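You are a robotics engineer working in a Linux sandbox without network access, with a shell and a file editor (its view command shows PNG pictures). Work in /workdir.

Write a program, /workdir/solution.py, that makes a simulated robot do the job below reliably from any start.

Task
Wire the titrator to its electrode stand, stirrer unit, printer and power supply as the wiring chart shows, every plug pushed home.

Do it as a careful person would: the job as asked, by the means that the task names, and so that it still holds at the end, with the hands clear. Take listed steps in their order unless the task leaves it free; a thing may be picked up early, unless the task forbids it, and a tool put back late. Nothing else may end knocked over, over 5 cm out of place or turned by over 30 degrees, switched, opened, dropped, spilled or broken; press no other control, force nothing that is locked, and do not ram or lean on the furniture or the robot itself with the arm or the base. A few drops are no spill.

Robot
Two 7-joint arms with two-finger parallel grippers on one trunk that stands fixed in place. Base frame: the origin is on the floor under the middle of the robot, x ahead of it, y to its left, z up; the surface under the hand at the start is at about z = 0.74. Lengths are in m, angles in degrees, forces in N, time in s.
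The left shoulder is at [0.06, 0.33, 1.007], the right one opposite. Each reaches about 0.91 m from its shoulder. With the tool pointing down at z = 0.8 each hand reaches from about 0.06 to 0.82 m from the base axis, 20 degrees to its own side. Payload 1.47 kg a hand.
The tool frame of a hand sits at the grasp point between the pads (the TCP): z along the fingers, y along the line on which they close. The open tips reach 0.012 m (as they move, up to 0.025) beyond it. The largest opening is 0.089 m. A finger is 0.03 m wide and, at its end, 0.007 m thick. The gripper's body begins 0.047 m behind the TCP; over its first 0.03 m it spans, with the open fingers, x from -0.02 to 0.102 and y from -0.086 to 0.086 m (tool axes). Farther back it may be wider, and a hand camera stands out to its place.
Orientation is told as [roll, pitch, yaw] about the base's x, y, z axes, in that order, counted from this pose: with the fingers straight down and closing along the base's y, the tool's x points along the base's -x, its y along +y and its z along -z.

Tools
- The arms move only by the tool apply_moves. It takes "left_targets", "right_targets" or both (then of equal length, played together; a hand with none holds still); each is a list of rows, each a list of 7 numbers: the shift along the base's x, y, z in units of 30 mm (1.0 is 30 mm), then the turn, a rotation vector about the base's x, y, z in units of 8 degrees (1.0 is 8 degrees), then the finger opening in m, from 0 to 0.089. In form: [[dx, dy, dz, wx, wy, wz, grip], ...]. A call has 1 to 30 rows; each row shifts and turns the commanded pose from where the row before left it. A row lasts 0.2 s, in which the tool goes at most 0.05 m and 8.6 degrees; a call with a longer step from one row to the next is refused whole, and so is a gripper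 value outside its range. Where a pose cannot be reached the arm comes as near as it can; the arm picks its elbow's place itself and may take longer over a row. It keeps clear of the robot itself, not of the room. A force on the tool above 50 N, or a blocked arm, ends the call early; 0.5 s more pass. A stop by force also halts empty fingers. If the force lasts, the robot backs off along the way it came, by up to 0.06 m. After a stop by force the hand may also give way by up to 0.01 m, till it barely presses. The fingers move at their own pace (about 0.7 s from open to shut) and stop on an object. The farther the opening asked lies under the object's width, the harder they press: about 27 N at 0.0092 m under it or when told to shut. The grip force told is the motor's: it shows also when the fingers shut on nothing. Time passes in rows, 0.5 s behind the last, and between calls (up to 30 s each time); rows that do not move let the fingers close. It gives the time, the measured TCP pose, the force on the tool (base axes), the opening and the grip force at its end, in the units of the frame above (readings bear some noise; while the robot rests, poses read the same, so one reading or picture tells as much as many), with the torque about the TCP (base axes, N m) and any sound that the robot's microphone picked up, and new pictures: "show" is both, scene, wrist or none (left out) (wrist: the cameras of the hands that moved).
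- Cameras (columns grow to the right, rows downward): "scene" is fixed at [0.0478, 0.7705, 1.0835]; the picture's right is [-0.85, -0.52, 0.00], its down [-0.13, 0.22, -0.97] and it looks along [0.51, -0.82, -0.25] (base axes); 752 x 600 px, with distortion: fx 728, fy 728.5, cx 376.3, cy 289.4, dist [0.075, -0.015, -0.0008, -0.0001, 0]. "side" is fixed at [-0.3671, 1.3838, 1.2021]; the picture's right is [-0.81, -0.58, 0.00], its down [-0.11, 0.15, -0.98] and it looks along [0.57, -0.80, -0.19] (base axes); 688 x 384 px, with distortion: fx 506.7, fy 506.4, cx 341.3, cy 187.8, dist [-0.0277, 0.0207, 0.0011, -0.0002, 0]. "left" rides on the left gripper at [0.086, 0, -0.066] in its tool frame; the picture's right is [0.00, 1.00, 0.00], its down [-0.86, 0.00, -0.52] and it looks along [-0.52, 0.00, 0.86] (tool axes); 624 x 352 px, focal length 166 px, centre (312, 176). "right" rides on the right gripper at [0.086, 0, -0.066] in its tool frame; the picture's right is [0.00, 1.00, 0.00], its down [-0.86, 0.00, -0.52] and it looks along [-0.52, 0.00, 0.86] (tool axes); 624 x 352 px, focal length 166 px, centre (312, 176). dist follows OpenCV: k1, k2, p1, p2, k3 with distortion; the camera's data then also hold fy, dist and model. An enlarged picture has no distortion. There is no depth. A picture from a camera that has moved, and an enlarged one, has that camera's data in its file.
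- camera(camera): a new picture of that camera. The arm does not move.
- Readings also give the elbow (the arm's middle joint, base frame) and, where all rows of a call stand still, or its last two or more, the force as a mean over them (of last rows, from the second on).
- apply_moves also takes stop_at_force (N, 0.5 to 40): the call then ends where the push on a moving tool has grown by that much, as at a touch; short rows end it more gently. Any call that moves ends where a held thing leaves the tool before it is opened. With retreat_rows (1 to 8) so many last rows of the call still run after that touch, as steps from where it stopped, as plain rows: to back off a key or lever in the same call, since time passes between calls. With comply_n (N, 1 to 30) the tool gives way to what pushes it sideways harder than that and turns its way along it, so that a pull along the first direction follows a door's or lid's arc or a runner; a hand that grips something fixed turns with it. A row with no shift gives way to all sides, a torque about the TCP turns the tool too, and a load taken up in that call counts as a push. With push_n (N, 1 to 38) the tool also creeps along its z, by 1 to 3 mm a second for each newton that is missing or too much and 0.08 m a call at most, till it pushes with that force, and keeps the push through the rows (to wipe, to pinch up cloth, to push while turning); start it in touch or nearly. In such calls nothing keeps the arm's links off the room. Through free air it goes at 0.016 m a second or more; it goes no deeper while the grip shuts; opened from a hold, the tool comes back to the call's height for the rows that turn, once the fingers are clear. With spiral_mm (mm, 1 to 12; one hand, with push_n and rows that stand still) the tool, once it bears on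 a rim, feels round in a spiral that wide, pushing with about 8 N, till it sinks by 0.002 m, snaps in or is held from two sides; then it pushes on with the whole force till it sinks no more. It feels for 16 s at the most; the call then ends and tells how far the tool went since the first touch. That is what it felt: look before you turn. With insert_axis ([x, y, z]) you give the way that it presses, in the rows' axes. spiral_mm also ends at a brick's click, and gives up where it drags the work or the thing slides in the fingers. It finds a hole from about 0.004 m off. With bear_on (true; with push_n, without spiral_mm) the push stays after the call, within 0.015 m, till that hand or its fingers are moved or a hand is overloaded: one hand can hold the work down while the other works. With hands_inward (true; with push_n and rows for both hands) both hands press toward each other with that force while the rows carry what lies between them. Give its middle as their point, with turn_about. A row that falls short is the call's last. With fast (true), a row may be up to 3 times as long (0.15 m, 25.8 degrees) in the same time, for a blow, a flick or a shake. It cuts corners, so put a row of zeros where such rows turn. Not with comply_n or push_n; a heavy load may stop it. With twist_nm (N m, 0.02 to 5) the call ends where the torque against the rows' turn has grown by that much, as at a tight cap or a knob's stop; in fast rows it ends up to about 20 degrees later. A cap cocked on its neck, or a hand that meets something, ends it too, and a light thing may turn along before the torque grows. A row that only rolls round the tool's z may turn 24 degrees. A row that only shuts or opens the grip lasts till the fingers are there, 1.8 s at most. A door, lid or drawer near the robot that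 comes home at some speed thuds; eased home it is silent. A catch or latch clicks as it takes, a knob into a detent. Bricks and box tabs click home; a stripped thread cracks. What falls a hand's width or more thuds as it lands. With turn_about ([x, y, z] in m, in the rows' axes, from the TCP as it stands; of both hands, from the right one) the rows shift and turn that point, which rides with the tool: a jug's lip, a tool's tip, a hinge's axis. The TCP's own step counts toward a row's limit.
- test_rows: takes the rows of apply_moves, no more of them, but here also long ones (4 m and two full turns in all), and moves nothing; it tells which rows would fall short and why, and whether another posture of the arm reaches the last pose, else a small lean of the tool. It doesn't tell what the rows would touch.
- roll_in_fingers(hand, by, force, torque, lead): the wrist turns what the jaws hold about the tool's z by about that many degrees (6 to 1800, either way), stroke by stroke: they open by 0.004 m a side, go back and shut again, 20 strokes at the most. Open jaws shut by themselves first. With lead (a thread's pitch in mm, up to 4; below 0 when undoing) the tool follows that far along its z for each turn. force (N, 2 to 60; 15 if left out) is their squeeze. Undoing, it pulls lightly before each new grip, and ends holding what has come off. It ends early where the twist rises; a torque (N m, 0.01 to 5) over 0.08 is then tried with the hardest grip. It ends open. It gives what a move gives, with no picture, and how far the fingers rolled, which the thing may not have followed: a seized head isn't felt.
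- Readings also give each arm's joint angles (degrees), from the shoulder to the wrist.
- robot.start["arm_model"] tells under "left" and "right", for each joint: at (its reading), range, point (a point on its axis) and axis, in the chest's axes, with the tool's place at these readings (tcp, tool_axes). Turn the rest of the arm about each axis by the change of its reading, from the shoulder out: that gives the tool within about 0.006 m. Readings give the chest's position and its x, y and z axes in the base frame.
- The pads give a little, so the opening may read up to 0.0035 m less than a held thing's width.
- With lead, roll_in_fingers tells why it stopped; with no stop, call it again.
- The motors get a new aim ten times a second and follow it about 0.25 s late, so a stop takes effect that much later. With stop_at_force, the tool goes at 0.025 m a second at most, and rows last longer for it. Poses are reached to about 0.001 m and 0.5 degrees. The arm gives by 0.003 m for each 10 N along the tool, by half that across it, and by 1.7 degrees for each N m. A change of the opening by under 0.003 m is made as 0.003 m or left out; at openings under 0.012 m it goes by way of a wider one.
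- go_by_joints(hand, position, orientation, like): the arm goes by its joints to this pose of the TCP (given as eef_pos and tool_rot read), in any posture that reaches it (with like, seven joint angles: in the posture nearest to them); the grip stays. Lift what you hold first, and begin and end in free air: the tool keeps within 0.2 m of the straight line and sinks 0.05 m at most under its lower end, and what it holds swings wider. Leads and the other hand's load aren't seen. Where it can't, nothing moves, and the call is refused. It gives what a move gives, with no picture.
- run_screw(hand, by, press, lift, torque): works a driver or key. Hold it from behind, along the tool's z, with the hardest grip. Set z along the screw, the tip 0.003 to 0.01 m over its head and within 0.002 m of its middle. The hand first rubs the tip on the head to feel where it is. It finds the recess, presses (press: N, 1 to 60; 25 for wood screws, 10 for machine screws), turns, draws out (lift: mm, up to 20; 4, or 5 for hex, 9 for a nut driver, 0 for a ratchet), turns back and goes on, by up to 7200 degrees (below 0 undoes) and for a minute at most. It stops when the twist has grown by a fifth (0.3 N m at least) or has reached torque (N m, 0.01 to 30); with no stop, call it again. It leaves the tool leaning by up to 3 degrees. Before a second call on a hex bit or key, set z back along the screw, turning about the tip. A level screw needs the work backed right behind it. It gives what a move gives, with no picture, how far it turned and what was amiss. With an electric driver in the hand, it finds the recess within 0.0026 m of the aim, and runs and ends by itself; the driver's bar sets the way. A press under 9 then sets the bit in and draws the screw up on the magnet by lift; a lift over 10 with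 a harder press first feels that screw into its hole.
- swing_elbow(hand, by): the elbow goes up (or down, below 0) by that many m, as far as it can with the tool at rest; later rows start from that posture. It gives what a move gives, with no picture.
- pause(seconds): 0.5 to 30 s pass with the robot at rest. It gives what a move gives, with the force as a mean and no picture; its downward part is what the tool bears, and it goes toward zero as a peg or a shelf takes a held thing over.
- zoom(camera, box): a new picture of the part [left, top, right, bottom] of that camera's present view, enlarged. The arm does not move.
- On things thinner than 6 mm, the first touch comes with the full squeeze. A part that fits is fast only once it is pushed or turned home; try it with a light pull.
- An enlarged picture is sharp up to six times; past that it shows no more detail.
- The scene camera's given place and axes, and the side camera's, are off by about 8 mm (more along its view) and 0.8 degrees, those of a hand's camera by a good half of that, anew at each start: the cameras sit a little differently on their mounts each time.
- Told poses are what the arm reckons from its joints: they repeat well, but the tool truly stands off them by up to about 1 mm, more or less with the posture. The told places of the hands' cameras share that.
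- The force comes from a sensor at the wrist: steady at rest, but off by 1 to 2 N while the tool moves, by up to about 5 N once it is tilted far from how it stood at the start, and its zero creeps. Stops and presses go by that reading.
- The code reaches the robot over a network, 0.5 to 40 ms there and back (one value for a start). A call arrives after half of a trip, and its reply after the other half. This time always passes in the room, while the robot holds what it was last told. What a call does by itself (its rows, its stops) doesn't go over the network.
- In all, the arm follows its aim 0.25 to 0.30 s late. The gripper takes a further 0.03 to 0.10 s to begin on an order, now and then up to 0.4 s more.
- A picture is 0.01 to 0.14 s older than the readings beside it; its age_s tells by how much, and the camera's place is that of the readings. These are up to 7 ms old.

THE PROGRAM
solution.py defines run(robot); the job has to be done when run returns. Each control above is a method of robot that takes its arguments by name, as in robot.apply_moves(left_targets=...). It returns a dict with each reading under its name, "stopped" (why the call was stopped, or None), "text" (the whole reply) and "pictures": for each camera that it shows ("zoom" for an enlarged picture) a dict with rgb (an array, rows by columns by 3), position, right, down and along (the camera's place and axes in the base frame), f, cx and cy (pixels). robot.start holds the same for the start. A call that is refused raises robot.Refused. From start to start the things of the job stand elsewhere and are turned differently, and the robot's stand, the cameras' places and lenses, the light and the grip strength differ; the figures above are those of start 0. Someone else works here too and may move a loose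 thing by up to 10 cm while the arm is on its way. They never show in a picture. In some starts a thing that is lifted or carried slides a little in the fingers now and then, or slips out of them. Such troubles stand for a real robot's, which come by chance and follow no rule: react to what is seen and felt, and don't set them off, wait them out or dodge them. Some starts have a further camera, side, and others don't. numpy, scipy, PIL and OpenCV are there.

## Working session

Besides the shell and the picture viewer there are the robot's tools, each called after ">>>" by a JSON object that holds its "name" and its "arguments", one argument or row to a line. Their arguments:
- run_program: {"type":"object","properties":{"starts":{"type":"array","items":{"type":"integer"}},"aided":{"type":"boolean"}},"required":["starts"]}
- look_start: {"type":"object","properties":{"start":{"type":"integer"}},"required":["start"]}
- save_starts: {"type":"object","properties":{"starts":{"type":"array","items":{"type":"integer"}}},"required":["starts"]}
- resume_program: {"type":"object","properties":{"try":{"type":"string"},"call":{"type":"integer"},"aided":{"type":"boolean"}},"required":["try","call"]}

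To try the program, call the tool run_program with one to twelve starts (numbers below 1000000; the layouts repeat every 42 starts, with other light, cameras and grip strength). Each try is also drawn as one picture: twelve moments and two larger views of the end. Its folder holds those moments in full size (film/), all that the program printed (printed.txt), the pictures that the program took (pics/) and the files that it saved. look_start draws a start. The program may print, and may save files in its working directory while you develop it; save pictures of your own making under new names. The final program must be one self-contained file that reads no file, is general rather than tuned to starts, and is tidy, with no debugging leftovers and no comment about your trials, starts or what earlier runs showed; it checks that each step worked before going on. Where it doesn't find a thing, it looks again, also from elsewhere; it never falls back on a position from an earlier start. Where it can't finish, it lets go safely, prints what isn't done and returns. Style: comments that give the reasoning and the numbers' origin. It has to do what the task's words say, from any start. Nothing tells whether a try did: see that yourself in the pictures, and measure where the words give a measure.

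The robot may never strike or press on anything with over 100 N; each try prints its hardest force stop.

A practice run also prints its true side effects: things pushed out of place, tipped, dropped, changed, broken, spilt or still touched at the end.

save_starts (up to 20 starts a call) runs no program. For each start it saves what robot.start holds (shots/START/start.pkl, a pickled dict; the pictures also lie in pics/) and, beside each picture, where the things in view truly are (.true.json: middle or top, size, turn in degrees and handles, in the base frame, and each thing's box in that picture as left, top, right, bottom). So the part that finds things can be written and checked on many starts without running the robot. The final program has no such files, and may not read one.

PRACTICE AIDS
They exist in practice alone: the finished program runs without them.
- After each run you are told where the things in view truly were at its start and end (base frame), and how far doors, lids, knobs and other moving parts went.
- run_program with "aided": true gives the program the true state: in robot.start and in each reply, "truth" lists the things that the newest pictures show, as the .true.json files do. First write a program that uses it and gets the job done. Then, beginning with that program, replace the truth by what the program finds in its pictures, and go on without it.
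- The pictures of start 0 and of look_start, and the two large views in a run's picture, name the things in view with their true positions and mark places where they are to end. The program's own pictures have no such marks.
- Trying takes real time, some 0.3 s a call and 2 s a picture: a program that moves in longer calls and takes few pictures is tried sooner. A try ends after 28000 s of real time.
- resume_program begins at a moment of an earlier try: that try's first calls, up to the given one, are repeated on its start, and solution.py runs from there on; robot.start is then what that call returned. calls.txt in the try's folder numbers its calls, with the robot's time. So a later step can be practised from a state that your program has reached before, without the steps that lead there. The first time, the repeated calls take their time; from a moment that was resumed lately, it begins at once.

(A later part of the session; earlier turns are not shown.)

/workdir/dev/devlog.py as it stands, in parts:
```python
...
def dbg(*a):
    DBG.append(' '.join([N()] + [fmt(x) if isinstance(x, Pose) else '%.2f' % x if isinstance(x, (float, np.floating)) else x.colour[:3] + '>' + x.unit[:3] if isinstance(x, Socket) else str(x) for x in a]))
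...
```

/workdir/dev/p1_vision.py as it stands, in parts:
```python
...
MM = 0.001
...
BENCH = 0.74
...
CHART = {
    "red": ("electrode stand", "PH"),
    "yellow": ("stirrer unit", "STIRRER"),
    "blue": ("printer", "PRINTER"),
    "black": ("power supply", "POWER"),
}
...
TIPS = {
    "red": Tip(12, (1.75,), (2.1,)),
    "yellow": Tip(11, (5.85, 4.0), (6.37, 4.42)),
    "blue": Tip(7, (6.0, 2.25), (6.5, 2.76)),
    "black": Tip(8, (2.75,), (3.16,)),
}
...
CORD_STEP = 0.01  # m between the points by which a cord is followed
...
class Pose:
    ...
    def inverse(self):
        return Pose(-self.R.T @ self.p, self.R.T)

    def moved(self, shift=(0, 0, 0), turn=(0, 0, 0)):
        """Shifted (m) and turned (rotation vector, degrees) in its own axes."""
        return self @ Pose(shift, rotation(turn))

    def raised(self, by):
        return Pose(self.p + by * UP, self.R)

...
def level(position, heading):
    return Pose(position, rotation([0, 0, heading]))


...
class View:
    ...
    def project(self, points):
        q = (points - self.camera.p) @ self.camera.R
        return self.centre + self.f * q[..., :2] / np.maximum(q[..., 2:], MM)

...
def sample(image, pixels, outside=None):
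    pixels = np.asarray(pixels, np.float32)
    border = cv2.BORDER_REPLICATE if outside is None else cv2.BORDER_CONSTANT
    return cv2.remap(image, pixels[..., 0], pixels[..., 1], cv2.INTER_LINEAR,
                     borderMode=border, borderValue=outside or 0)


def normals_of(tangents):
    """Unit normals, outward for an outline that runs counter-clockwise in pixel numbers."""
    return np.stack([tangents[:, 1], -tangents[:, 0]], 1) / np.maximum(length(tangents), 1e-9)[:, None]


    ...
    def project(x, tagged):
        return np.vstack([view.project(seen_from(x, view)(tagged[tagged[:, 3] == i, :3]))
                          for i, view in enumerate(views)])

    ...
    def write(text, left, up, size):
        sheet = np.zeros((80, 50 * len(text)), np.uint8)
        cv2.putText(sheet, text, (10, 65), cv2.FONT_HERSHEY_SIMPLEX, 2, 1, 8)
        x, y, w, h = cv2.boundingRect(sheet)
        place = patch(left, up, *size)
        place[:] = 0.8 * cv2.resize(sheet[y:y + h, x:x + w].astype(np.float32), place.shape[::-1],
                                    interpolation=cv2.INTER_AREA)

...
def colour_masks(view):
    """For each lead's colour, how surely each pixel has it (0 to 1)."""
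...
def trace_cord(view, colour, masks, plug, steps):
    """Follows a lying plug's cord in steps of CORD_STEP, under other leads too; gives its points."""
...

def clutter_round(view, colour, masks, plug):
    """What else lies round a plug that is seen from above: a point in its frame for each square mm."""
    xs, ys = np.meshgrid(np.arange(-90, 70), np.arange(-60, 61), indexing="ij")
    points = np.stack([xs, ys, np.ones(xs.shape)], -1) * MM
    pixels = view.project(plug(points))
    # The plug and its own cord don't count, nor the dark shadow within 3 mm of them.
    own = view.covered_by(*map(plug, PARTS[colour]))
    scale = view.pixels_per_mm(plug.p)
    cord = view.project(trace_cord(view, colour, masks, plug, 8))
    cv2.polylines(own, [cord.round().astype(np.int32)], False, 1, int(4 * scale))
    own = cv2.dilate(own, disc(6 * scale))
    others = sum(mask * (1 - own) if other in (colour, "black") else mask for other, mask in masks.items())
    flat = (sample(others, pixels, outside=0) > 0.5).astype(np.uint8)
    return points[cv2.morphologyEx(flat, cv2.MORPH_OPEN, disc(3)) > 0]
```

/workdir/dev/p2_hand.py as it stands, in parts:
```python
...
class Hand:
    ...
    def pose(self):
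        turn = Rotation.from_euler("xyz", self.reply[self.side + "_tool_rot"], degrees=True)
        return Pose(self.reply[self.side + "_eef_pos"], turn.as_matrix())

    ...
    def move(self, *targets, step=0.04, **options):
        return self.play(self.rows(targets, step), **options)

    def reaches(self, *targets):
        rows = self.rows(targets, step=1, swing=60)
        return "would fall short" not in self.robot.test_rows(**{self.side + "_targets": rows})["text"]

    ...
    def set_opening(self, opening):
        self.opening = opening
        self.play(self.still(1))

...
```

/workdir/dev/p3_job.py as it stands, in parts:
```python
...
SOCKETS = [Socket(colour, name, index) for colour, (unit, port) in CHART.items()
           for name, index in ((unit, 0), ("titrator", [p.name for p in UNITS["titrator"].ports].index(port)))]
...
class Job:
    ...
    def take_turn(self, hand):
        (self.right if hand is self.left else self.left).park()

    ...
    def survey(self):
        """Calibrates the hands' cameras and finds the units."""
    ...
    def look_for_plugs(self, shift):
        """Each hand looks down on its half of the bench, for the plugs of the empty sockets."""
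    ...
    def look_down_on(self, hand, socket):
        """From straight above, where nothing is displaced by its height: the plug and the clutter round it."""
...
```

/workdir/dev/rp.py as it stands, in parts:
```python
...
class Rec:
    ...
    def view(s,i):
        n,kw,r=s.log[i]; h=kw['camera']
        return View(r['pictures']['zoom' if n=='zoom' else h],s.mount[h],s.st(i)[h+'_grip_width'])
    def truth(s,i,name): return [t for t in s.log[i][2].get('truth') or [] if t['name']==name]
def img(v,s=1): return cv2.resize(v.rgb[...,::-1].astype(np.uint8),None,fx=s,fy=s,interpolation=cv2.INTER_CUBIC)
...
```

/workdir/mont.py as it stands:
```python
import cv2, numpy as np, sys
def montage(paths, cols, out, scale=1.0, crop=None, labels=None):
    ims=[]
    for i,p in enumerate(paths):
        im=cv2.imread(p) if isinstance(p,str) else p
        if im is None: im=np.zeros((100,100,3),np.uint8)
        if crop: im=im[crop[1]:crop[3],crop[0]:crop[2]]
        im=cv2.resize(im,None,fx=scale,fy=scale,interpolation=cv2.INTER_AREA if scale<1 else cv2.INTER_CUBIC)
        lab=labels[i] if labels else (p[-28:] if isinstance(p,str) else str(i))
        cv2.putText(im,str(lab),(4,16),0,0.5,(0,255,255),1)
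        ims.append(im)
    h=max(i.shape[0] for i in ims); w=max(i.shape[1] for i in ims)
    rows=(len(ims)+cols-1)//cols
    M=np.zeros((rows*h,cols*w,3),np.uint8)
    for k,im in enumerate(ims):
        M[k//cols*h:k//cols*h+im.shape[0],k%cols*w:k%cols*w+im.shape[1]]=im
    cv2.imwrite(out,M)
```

```bash
cd /workdir && cat > dev/x1.py <<'E'

def run(robot):
    job = Job(robot)
    job.survey()
    job.done = {s for s in SOCKETS if (s.colour, s.unit) in (("red", "electrode stand"), ("black", "power supply"), ("yellow", "titrator"))}
    job.look_for_plugs((0, 0))
    red = next(s for s in job.loose if s.colour == "red")
    hand = job.left
    job.take_turn(hand)
    for shift, turn, opt in (([-0.035, 0.0, 0], 0, {}), ([0, 0.04, 0], 0, {"push_n": 4}), ([0.0, -0.01, 0], 25, {"push_n": 4})):
        plug, clutter = job.look_down_on(hand, red)
        dbg("plug", plug)
        hand.set_opening(0)
        top = level(plug.p, plug.heading).raised(0.0065 + 0.0245)
        hand.move(top.raised(0.02))
        zero = hand.force
        hand.move(top.raised(-0.004), step=0.002, stop_at_force=2.5)
        dbg("touch", top.inverse() @ hand.pose, hand.force - zero, hand.reply["stopped"])
        here = hand.pose
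        goal = level(here.p + shift, here.heading + turn)
        hand.move(goal, step=0.005, **opt)
        dbg("dragged", goal.inverse() @ hand.pose, hand.force - zero, hand.reply["stopped"])
        dbg(hand.reply["text"][:300])
        hand.move(hand.pose.raised(0.03))
        job.look_for_plugs((0, 0))
        job.take_turn(hand)
    # branch switch
    for side, hand in (("left", job.left), ("right", job.right)):
        job.take_turn(hand)
        for like in ([40, -30, -40, 125, -20, 80, -120], [-40, -30, 40, 125, 20, 80, 120]):
            for x, y in ((0.48, 0.36), (0.45, 0.05)):
                try:
                    h0 = (40 if like[6] < 0 else -40) * hand.outward
                    hand.reply = robot.go_by_joints(hand=side, position=[x, y * hand.outward, 0.95], orientation=[0, 0, h0], like=like)
                except robot.Refused as e:
                    dbg("refused", e); continue
                ok = [h for h in range(-180, 181, 15) if hand.reaches(*[level([x, y * hand.outward, 0.95], h0 + (h * hand.outward - h0) * k / 4) for k in range(1, 5)], level([x, y * hand.outward, 0.767], h * hand.outward))]
                dbg(side, like[6], x, y, np.round(hand.reply[side + "_joint angles"]), np.array(hand.reply[side + "_elbow"]), "outward headings", min(ok, default=None), max(ok, default=None), len(ok), "t", hand.reply["time"])
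E
cat dev/p1_vision.py dev/p2_hand.py dev/p3_job.py dev/x1.py dev/devlog.py > solution.py; sed -n 120,130p runs/011_start16/calls.txt | cut -c1-150
```

```text
120 224.1 s apply_moves
121 226.6 s apply_moves
122 227.6 s apply_moves
123 229.5 s apply_moves
124 229.5 s zoom
125 232.8 s apply_moves
126 232.9 s zoom
127 236.5 s apply_moves
128 236.5 s test_rows
129 238.7 s apply_moves
130 238.7 s zoom
```

>>> {"name": "resume_program", "arguments": {
  "try": "011_start16",
  "call": 126,
  "aided": true
}}

```text
start 16: the program ran to its end; ended at 401 s after 273 calls; force stops 2, the hardest at 50 N; side effects: none; picture: runs/012_start16/film.png
truly, at the start (base frame, m): red lead middle [0.308, 0.088, 0.743]; red plug middle [0.411, 0.127, 0.746], turned -86.0 degrees; red plug middle [0.421, 0.081, 0.747], turned -82.0 degrees; yellow lead middle [0.295, 0.32, 0.742]; yellow plug middle [0.393, 0.373, 0.746], turned -76.0 degrees; yellow plug middle [0.406, 0.319, 0.746], turned -76.0 degrees; blue lead middle [0.327, -0.155, 0.742]; blue plug middle [0.428, -0.111, 0.746], turned -81.0 degrees; blue plug middle [0.437, -0.166, 0.746], turned -81.0 degrees; black lead middle [0.316, -0.007, 0.745]; black plug middle [0.421, 0.027, 0.746], turned -84.0 degrees; black plug middle [0.425, -0.026, 0.746], turned -87.0 degrees; electrode stand middle [0.56, 0.43, 0.85], turned -92.0 degrees; printer middle [0.586, -0.092, 0.787], turned -89.0 degrees; titrator middle [0.583, 0.103, 0.821], turned -88.0 degrees; stirrer unit middle [0.588, 0.305, 0.779], turned -90.0 degrees
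truly, at the end (base frame, m): red lead middle [0.39, 0.247, 0.756]; red plug middle [0.477, 0.433, 0.785], turned -91.0 degrees; red plug middle [0.475, 0.087, 0.748], turned -105.0 degrees; yellow lead middle [0.348, 0.211, 0.749]; yellow plug middle [0.398, 0.37, 0.746], turned -34.0 degrees; yellow plug middle [0.497, 0.122, 0.785], turned -94.0 degrees; blue lead middle [0.327, -0.155, 0.742]; blue plug middle [0.428, -0.111, 0.746], turned -81.0 degrees; blue plug middle [0.437, -0.166, 0.746], turned -81.0 degrees; black lead middle [0.387, -0.055, 0.755]; black plug middle [0.461, 0.074, 0.746], turned -103.0 degrees; black plug middle [0.475, -0.232, 0.785], turned -86.0 degrees; printer middle [0.586, -0.092, 0.787], turned -89.0 degrees; titrator middle [0.583, 0.103, 0.821], turned -88.0 degrees; power supply middle [0.56, -0.226, 0.779], turned -86.0 degrees; wiring chart middle [0.809, 0.036, 0.918], turned -87.0 degrees
```

```bash
cd /workdir && grep -v "plugs [yb]" runs/012_start16/dbg.txt | cut -c1-260; cat runs/012_start16/printed.txt; rm -f v/m1.png; python3 dev/rp.py 012_start16 "range(22,80)" 0.75
```

```text
[6] left calibrated 0.83 [2.5 7.2 13.2|0.3 -0.2 0.4]
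[20] right calibrated 0.82 [0.1 7.2 2.2|-0.5 -0.2 0.2]
[23] survey sti 0.86 [522.5 304.2 786.0|0.0 0.0 3.0] pri 0.82 [515.8 -93.4 786.0|0.0 0.0 3.0] tit 0.75 [518.0 100.6 786.0|0.0 0.0 0.0] ele 0.63 [496.6 433.1 786.0|0.0 0.0 -6.0] pow 0.62 [491.8 -230.4 786.0|0.0 0.0 6.0]
[27] plugs red 0.80 [469.7 73.1 746.5|0.0 0.0 -30.0] 24 0.64 [472.8 69.8 746.5|0.0 0.0 -30.0] 46
[30] above 0.86 [4.9 -0.4 0.0|0.0 0.0 1.0] 0.92
[30] plug [473.8 70.3 746.5|0.0 0.0 -29.0]
[33] touch [0.8 -0.5 0.1|0.2 -0.1 -0.1] [0.2 0.2 0.7] stopped in row 12 (left hand): the force on the tool changed by as much as was asked; the commanded pose now lies on the row's line, as far along as the tool got
[34] dragged [-0.3 0.2 0.4|-0.3 0.0 0.0] [0.5 0.1 0.3] None
[34] time: 313.4
left_eef_pos: [0.4391, 0.0698, 0.778]
left_tool_rot: [-0.3, 0.0, -29.1]
left_force: [-0.2, 0.1, 0.0]
left_ft_torque: [0.01, -0.05, -0.01]
left_grip_width: 0.0
left_gripper_force: 22.5
left_joint angles: [-73.6, -58.7, 101.6, 125.1, 68.9, 64.2, 140.4]
left_elbow: [0.037, 0.07, 1.15]
right
[39] plugs red 0.81 [471.0 70.1 746.5|0.0 0.0 -30.0] 24 0.65 [472.8 71.9 746.5|0.0 0.0 -30.0] 46
[42] above 0.86 [2.1 1.4 0.0|0.0 0.0 0.7] 0.93
[42] plug [473.5 70.3 746.5|0.0 0.0 -29.3]
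[45] touch [0.3 -0.6 0.1|0.2 0.0 0.3] [-0.4 -0.5 0.5] stopped in row 12 (left hand): the force on the tool changed by as much as was asked; the commanded pose now lies on the row's line, as far along as the tool got
[46] dragged [1.2 -4.2 -0.2|-0.1 -0.4 -0.6] [-0.8 -6.6 2.7] None
[46] time: 334.1
left_eef_pos: [0.4725, 0.1053, 0.7774]
left_tool_rot: [-0.1, -0.4, -29.6]
left_force: [-1.0, -6.1, 2.4]
left_ft_torque: [0.03, -0.11, -0.05]
left_grip_width: 0.0
left_gripper_force: 22.7
left_joint angles: [-80.8, -59.7, 102.1, 123.2, 69.5, 64.6, 134.3]
left_elbow: [0.0689, 0.0672, 1.145
[51] plugs red 0.79 [477.7 88.0 746.5|0.0 0.0 -20.0] 23 0.55 [478.6 86.9 746.5|0.0 0.0 -10.0] 46
[54] above 0.81 [1.0 0.1 0.0|0.0 0.0 4.4] 1.00
[54] plug [478.7 87.8 746.5|0.0 0.0 -15.6]
[57] touch [22.1 5.4 87.0|0.2 -0.2 5.2] [0.6 -0.8 -3.] stopped in row 2 (left hand): the force on the tool changed by as much as was asked; the commanded pose now lies on the row's line, as far along as the tool got
[58] dragged [2.9 3.8 0.1|0.6 -0.7 -2.7] [0.9 -0.6 -4.1] stopped in row 4 (left hand): the force on the tool passed its limit at 50 N (the readings are from after the stop); the commanded pose is now the measured one
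[58] time: 351.8
left_eef_pos: [0.5033, 0.0815, 0.8646]
left_tool_rot: [0.6, -0.7, 11.9]
left_force: [-0.1, 0.2, 0.2]
left_ft_torque: [0.0, -0.06, 0.0]
left_grip_width: 0.0
left_gripper_force: 17.9
left_joint angles: [-83.4, -78.2, 82.2, 110.7, 75.6, 92.3, 176.6]
left_elbow: [0.0788, 0.0411, 1.0741]
left
[63] plugs red 0.78 [477.3 88.5 746.5|0.0 0.0 -20.0] 23 0.55 [479.1 87.1 746.5|0.0 0.0 -10.0] 46
[90] left -120 0.48 0.36 [49. -13. -50. 128. -11. 60. -135.] [0.07 0.38 1.3] outward headings -30 180 15 t 367.60
[116] left -120 0.45 0.05 [62. 3. -27. 116. 2. 61. -106.] [0.11 0.28 1.3] outward headings -75 180 18 t 370.80
[142] left 120 0.48 0.36 [-59. -13. 52. 128. 12. 60. 126.] [0.08 0.28 1.3] outward headings -180 45 16 t 377.80
[168] left 120 0.45 0.05 [-81. -87. 64. 109. 78. 114. 126.] [0.06 0.04 1.04] outward headings -180 0 13 t 381.00
[195] right -120 0.48 0.36 [50. -13. -52. 128. -11. 61. -135.] [0.07 -0.38 1.3] outward headings -30 180 15 t 387.50
[221] right -120 0.45 0.05 [64. 4. -28. 116. 2. 61. -106.] [0.11 -0.28 1.3] outward headings -75 180 18 t 390.10
[247] right 120 0.48 0.36 [-58. -13. 51. 128. 12. 61. 126.] [0.08 -0.28 1.3] outward headings -180 45 16 t 396.30
[273] right 120 0.45 0.05 [-81. -87. 64. 109. 78. 113. 127.] [0.06 -0.04 1.05] outward headings -180 0 13 t 399.50
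calls 274 real 259
```

View /workdir/v/m1.png

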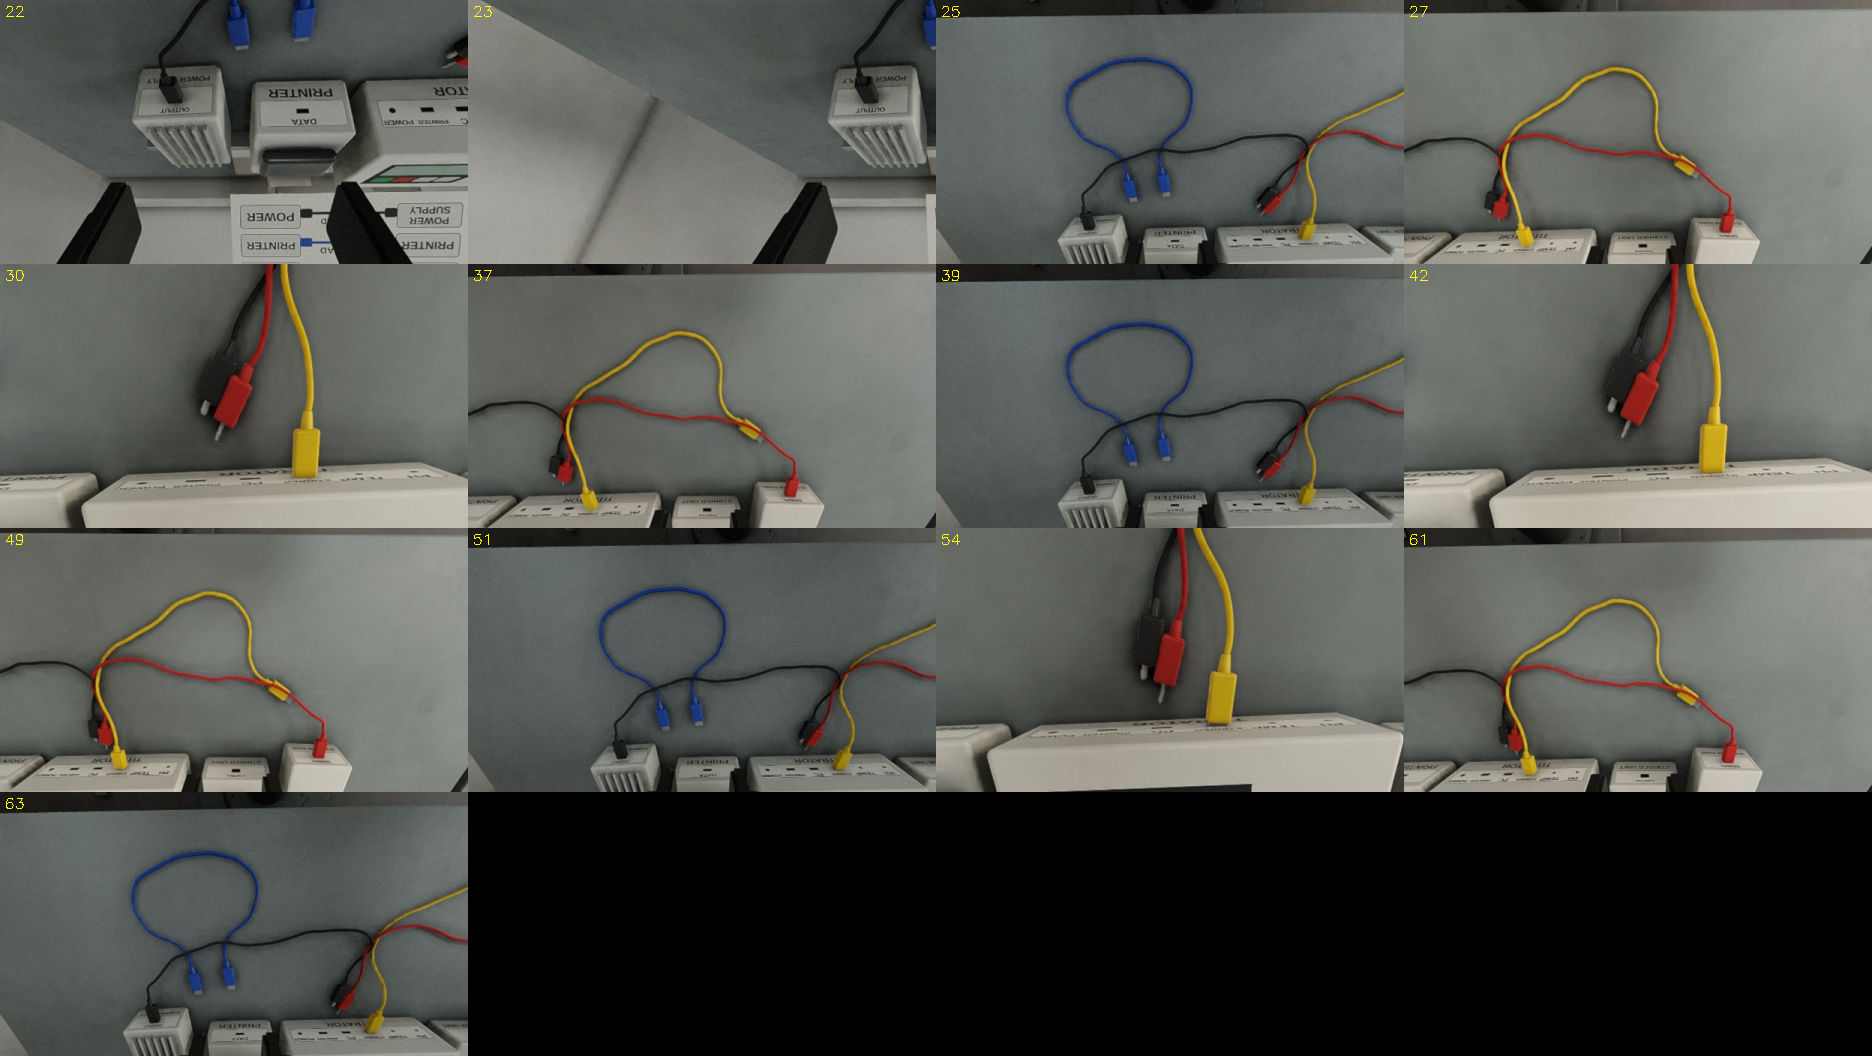

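```bash
cd /workdir && grep -v " push \| plugs " runs/011_start3/dbg.txt | grep "CONNECT\|plan\|held\|TROUBLE\|pushed" | cut -c1-130 | sed -n 1,60p; rm -f v/m1.png; python3 dev/rp.py 011_start3 "[20,22,54,56,90,93,148,150,171,173,208,210,243,245,276,278,311,313,315,318,330,333,337,351,354,358,372,375]" 0.75
```

```text
[22] plan 0.40 yel>tit red>ele red>tit bla>tit blu>tit blu>pri bla>pow yel>sti
[24] CONNECT left yel>tit [483.5 443.7 746.5|0.0 0.0 -20.0] [-8.0 -0.0 20.5|0.0 0.0 0.0]
[33] held 16.00 27.60 [7.6 0.1 -20.0|0.0 -0.2 -0.0] 1.00
[48] pushed True 7.00 slid 0.88
[55] plan 0.95 yel>sti red>ele red>tit bla>tit blu>tit blu>pri bla>pow
[57] CONNECT left yel>sti [496.7 447.0 746.5|0.0 0.0 80.0] [-8.0 -0.0 20.5|0.0 0.0 0.0]
[66] held 16.00 27.80 [6.9 0.1 -23.6|-0.1 -0.6 0.5] 0.98
[86] pushed True 20.14 slid 7.16
[93] plan 0.39 red>ele red>tit bla>tit blu>tit blu>pri bla>pow
[95] CONNECT left red>ele [438.7 113.5 746.5|0.0 0.0 30.0] [-8.0 -0.0 20.5|0.0 0.0 0.0]
[106] TROUBLE the fingers missed the red plug
[110] plan 0.39 red>ele red>tit bla>tit blu>tit blu>pri bla>pow
[112] CONNECT left red>ele [463.2 130.1 746.5|0.0 0.0 30.0] [-8.0 -0.0 20.5|0.0 0.0 0.0]
[121] held 16.00 28.30 [7.3 0.1 -21.7|-0.1 -0.4 0.1] 1.00
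[143] pushed True 7.50 slid 12.42
[150] plan 0.11 red>tit blu>tit bla>pow blu>pri bla>tit
[152] CONNECT left red>tit [515.3 84.2 746.5|0.0 0.0 -60.0] [-10.6 -4.5 22.8|13.0 -7.5 0.0]
[161] held 17.20 28.30 [6.2 -0.4 -25.7|-12.8 6.0 -0.4] 0.93
[167] TROUBLE the red plug is not squarely in the fingers
[171] plan 0.10 red>tit blu>tit bla>pow blu>pri bla>tit
[173] CONNECT left red>tit [478.2 69.7 746.5|0.0 0.0 -40.0] [-8.0 0.0 20.5|0.0 0.0 0.0]
[182] held 16.00 28.40 [8.0 0.3 -20.3|-0.1 1.7 0.1] 1.00
[200] pushed True 12.71 slid 2.57
[207] plan 0.01 blu>tit bla>pow blu>pri bla>tit
[209] CONNECT right blu>tit [449.4 -159.7 746.5|0.0 0.0 -40.0] [-8.0 0.0 20.5|0.0 0.0 0.0]
[218] held 16.00 28.40 [7.1 0.0 -20.4|-0.1 -0.2 -0.2] 1.00
[235] pushed True 9.51 slid 0.82
[242] plan 0.01 bla>pow blu>pri bla>tit
[244] CONNECT right bla>pow [487.5 -57.0 746.5|0.0 0.0 -40.0] [-8.0 0.0 20.5|0.0 0.0 0.0]
[253] held 16.00 27.70 [4.8 0.8 -19.2|-0.0 -5.2 -0.2] 0.85
[270] pushed True 8.20 slid -0.06
[277] plan 0.00 blu>pri bla>tit
[279] CONNECT right blu>pri [427.4 -207.2 746.5|0.0 0.0 -80.0] [-8.0 0.0 20.5|0.0 0.0 0.0]
[288] held 16.00 27.90 [7.7 0.0 -20.2|-0.1 0.2 -0.1] 1.00
[304] pushed True 7.90 slid 1.46
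[311] plan 0.00 bla>tit
[313] CONNECT right bla>tit [517.4 170.8 746.5|0.0 0.0 20.0] [-8.0 0.0 20.5|0.0 0.0 0.0]
[322] TROUBLE the fingers met something beside the black plug
[326] plan 0.00 bla>tit
[328] CONNECT right bla>tit [516.7 171.4 746.5|0.0 0.0 20.0] [-8.0 0.0 20.5|0.0 0.0 0.0]
[337] held 13.30 28.00 [10.4 0.1 -24.3|-0.0 -2.0 0.0] 0.79
[343] TROUBLE the black plug is not squarely in the fingers
[347] plan 0.00 bla>tit
[349] CONNECT right bla>tit [469.3 151.0 746.5|0.0 0.0 10.0] [-8.0 -0.0 20.5|0.0 0.0 0.0]
[358] held 12.80 27.90 [2.0 -0.2 -23.0|-0.0 0.9 0.1] 0.68
[364] TROUBLE the black plug is not squarely in the fingers
[368] plan 0.00 bla>tit
[370] CONNECT right bla>tit [467.1 144.9 746.5|0.0 0.0 -40.0] [-8.0 0.0 20.5|0.0 0.0 0.0]
[379] held 19.60 27.90 [5.5 0.4 -22.6|-0.0 2.9 -0.4] 0.24
[385] TROUBLE the black plug is not squarely in the fingers
[389] plan 0.00 bla>tit
[391] CONNECT right bla>tit [462.8 135.0 746.5|0.0 0.0 -60.0] [-8.0 -0.0 20.5|0.0 0.0 0.0]
[400] TROUBLE the fingers met something beside the black plug
[404] plan 0.00 bla>tit
[406] CONNECT right bla>tit [448.2 122.3 746.5|0.0 0.0 -80.0] [-8.0 0.0 20.5|0.0 0.0 0.0]
[415] TROUBLE the fingers met something beside the black plug
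[419] plan 0.00 bla>tit
[421] CONNECT right bla>tit [443.4 123.8 746.5|0.0 0.0 -80.0] [-8.0 0.0 20.5|0.0 0.0 0.0]
[430] TROUBLE the fingers met something beside the black plug
[434] plan 0.00 bla>tit
```

View /workdir/v/m1.png

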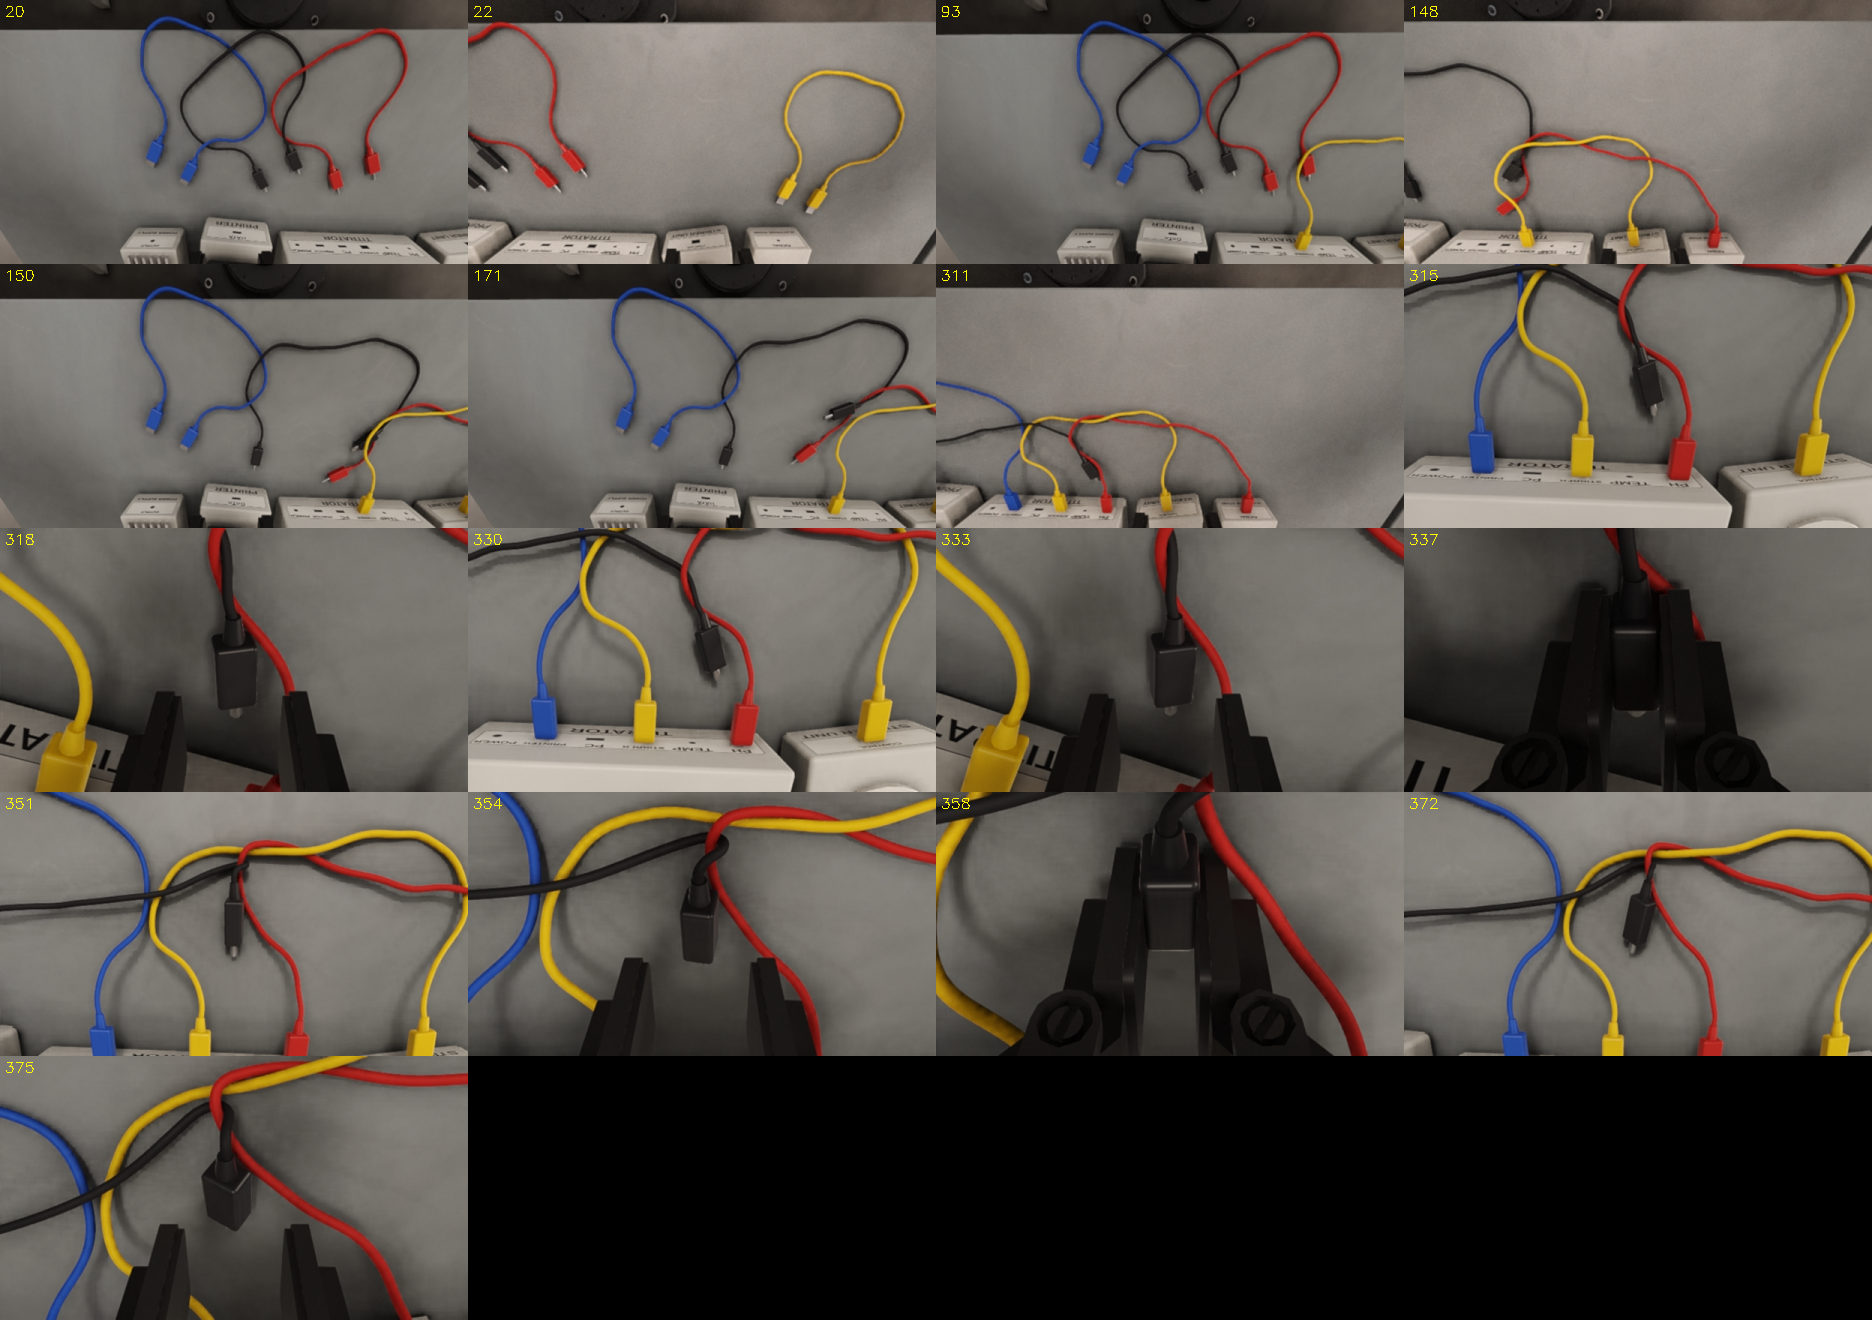

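```bash
cd /workdir && rm -f v/m1.png; python3 - <<'E'
import sys; sys.path.insert(0,'dev')
from rp import *
ims=[];lab=[]
for s in (0,3,5,9,13,16,19,22):
    R=Rec('011_start%d'%s); v=R.view(20)
    im=img(v)[0:300,110:624]; im=np.clip(im*(150/np.median(im)),0,255).astype(np.uint8)
    ims.append(cv2.resize(im,None,fx=1.25,fy=1.25,interpolation=cv2.INTER_CUBIC)); lab.append(str(s))
montage(ims,3,'v/m1.png',1,labels=lab)
E
```

```text
(no output)
```

View /workdir/v/m1.png

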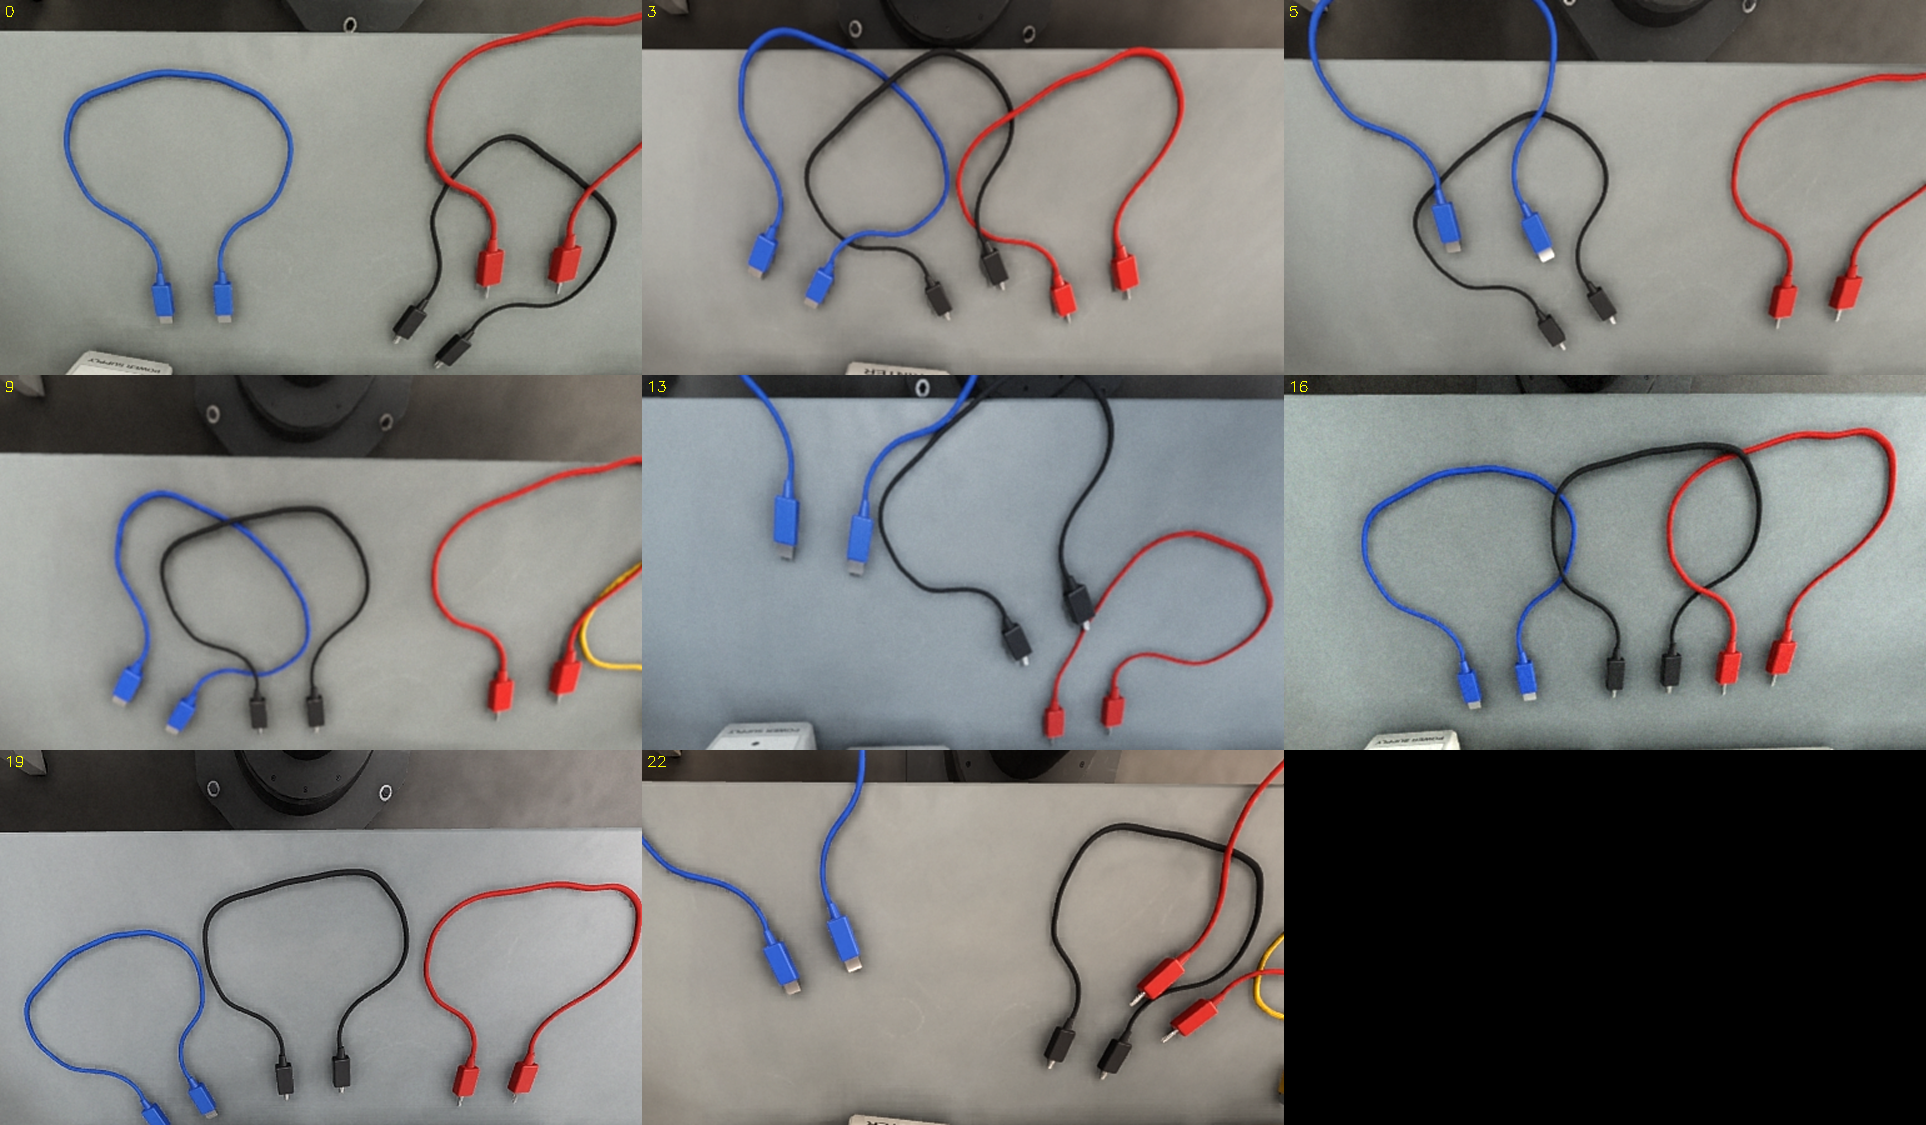

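```bash
cd /workdir
python3 - <<'E'
import re
s=open('dev/p1_vision.py').read()
s=s.replace('''def clutter_round(view''','''def underpasses(view, colour, masks, cord):
    """Where other leads lie across a cord, as (index of the cord's point, the other lead's colour)."""
    if len(cord) < 3:
        return []
    at = np.arange(0, len(cord) - 1, MM / CORD_STEP)
    line = np.stack([np.interp(at, np.arange(len(cord)), column) for column in cord.T], 1)
    normals = np.c_[normals_of(np.gradient(line, axis=0)), 0 * at]
    pixels = view.project(line[:, None] + normals[:, None] * np.arange(-4, 4.1, 0.5)[:, None] * MM)
    own = sample(masks[colour], pixels, outside=0).mean(1)
    own /= max(np.median(own), 0.2)
    # A gap in the cord's colour counts if the cord goes on beyond it.
    gaps = (own < 0.3) & (np.maximum.accumulate(gaussian_filter1d(own, 5)[::-1])[::-1] > 0.7)
    return sorted({(int(k), other) for other in masks if other != colour
                   for k in at[gaps & (sample(masks[other], pixels, outside=0).mean(1) > 0.25)]})


def clutter_round(view''')
open('dev/p1_vision.py','w').write(s)
E
cat > dev/t19.py <<'E'
import sys; sys.path.insert(0,'dev')
from rp import *
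ims=[];lab=[]
cases=eval(sys.argv[1])
for run,i in cases:
    R=Rec(run); v=R.view(i); m=colour_masks(v); S=1.25
    im=img(v,S); im=np.clip(im*(150/np.median(im)),0,255).astype(np.uint8)
    txt=[]
    for c in CHART:
        found=[]
        for t in R.truth(i,c+' plug'):
            if t['centre'][2]>0.77: continue
            p=level([*t['centre'][:2],BENCH+.0065],t['yaw']+90).moved([-(TIPS[c].length-12)*MM/2,0,0])
            cord=trace_cord(v,c,m,p,45); u=underpasses(v,c,m,cord); txt.append((c[:3],len(cord),[(k,o[:3]) for k,o in u]))
            for q in v.project(cord)*S: cv2.circle(im,tuple(q.round().astype(int)),1,(255,255,255),-1)
            for k,o in u: cv2.circle(im,tuple((v.project(cord[k])*S).round().astype(int)),9,{'red':(0,0,255),'blue':(255,0,0),'yellow':(0,255,255),'black':(0,0,0)}[o],1)
    print(run,i,txt)
    ims.append(im[:400,140:]); lab.append(run[9:]+':%d'%i)
montage(ims,3,'v/m1.png',1,labels=lab)
E
rm -f v/m1.png; python3 dev/t19.py "[('011_start%d'%s,20) for s in (0,3,5,9,13,16,22)]+[('011_start3',150),('011_start3',315),('011_start3',351),('011_start16',126),('011_start16',130)]"
```

```text
011_start0 20 [('red', 8, []), ('red', 27, []), ('yel', 1, []), ('yel', 1, []), ('blu', 46, []), ('blu', 46, []), ('bla', 46, [(19, 'red'), (20, 'red'), (32, 'red'), (33, 'red')]), ('bla', 46, [(9, 'red'), (10, 'red'), (22, 'red'), (23, 'red')])]
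011_start3 20 [('red', 46, []), ('red', 46, []), ('yel', 1, []), ('yel', 1, []), ('blu', 46, [(20, 'bla')]), ('blu', 46, [(22, 'bla')]), ('bla', 46, [(0, 'red'), (1, 'red'), (8, 'red'), (9, 'red'), (19, 'blu'), (20, 'blu'), (34, 'blu'), (35, 'blu')]), ('bla', 32, [(7, 'blu'), (8, 'blu'), (23, 'blu')])]
011_start5 20 [('red', 8, []), ('red', 27, []), ('yel', 1, []), ('yel', 1, []), ('blu', 14, []), ('blu', 16, []), ('bla', 46, [(15, 'blu'), (16, 'blu'), (25, 'blu'), (26, 'blu')]), ('bla', 46, [(17, 'blu'), (18, 'blu'), (26, 'blu'), (27, 'blu')])]
011_start9 20 [('red', 9, []), ('red', 29, []), ('yel', 1, []), ('yel', 1, []), ('blu', 46, []), ('blu', 46, []), ('bla', 46, [(23, 'blu')]), ('bla', 46, [(1, 'blu'), (20, 'blu')])]
011_start13 20 [('red', 39, []), ('red', 46, [(6, 'bla')]), ('yel', 1, []), ('yel', 1, []), ('blu', 21, []), ('blu', 8, []), ('bla', 46, [(22, 'blu')]), ('bla', 37, [(20, 'blu'), (21, 'blu')])]
011_start16 20 [('red', 46, [(24, 'bla'), (25, 'bla')]), ('red', 46, [(18, 'bla')]), ('yel', 1, []), ('yel', 1, []), ('blu', 46, []), ('blu', 46, [(29, 'bla')]), ('bla', 46, [(4, 'red'), (5, 'red'), (16, 'red'), (29, 'blu'), (35, 'blu')]), ('bla', 46, [(8, 'blu'), (13, 'blu'), (14, 'blu')])]
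011_start22 20 [('red', 6, []), ('red', 12, []), ('yel', 1, []), ('yel', 1, []), ('blu', 10, []), ('blu', 16, []), ('bla', 7, [(2, 'red')]), ('bla', 46, [(23, 'red'), (24, 'red'), (38, 'red'), (39, 'red'), (40, 'red')])]
011_start3 150 [('red', 23, [(2, 'yel'), (5, 'bla'), (6, 'bla'), (6, 'yel'), (7, 'yel'), (8, 'yel'), (9, 'yel'), (17, 'yel'), (18, 'yel')]), ('blu', 46, []), ('blu', 46, []), ('bla', 46, [(0, 'yel'), (1, 'red'), (1, 'yel'), (2, 'red'), (2, 'yel'), (3, 'red'), (30, 'blu'), (36, 'blu')]), ('bla', 46, [(5, 'blu'), (6, 'blu'), (11, 'blu'), (12, 'blu')])]
011_start3 315 [('bla', 20, [(2, 'red')])]
011_start3 351 [('bla', 17, [])]
011_start16 126 [('red', 24, [(7, 'bla')]), ('yel', 1, []), ('blu', 46, []), ('blu', 46, []), ('bla', 22, [])]
011_start16 130 [('red', 6, []), ('yel', 1, []), ('blu', 1, []), ('blu', 1, []), ('bla', 6, [])]
```

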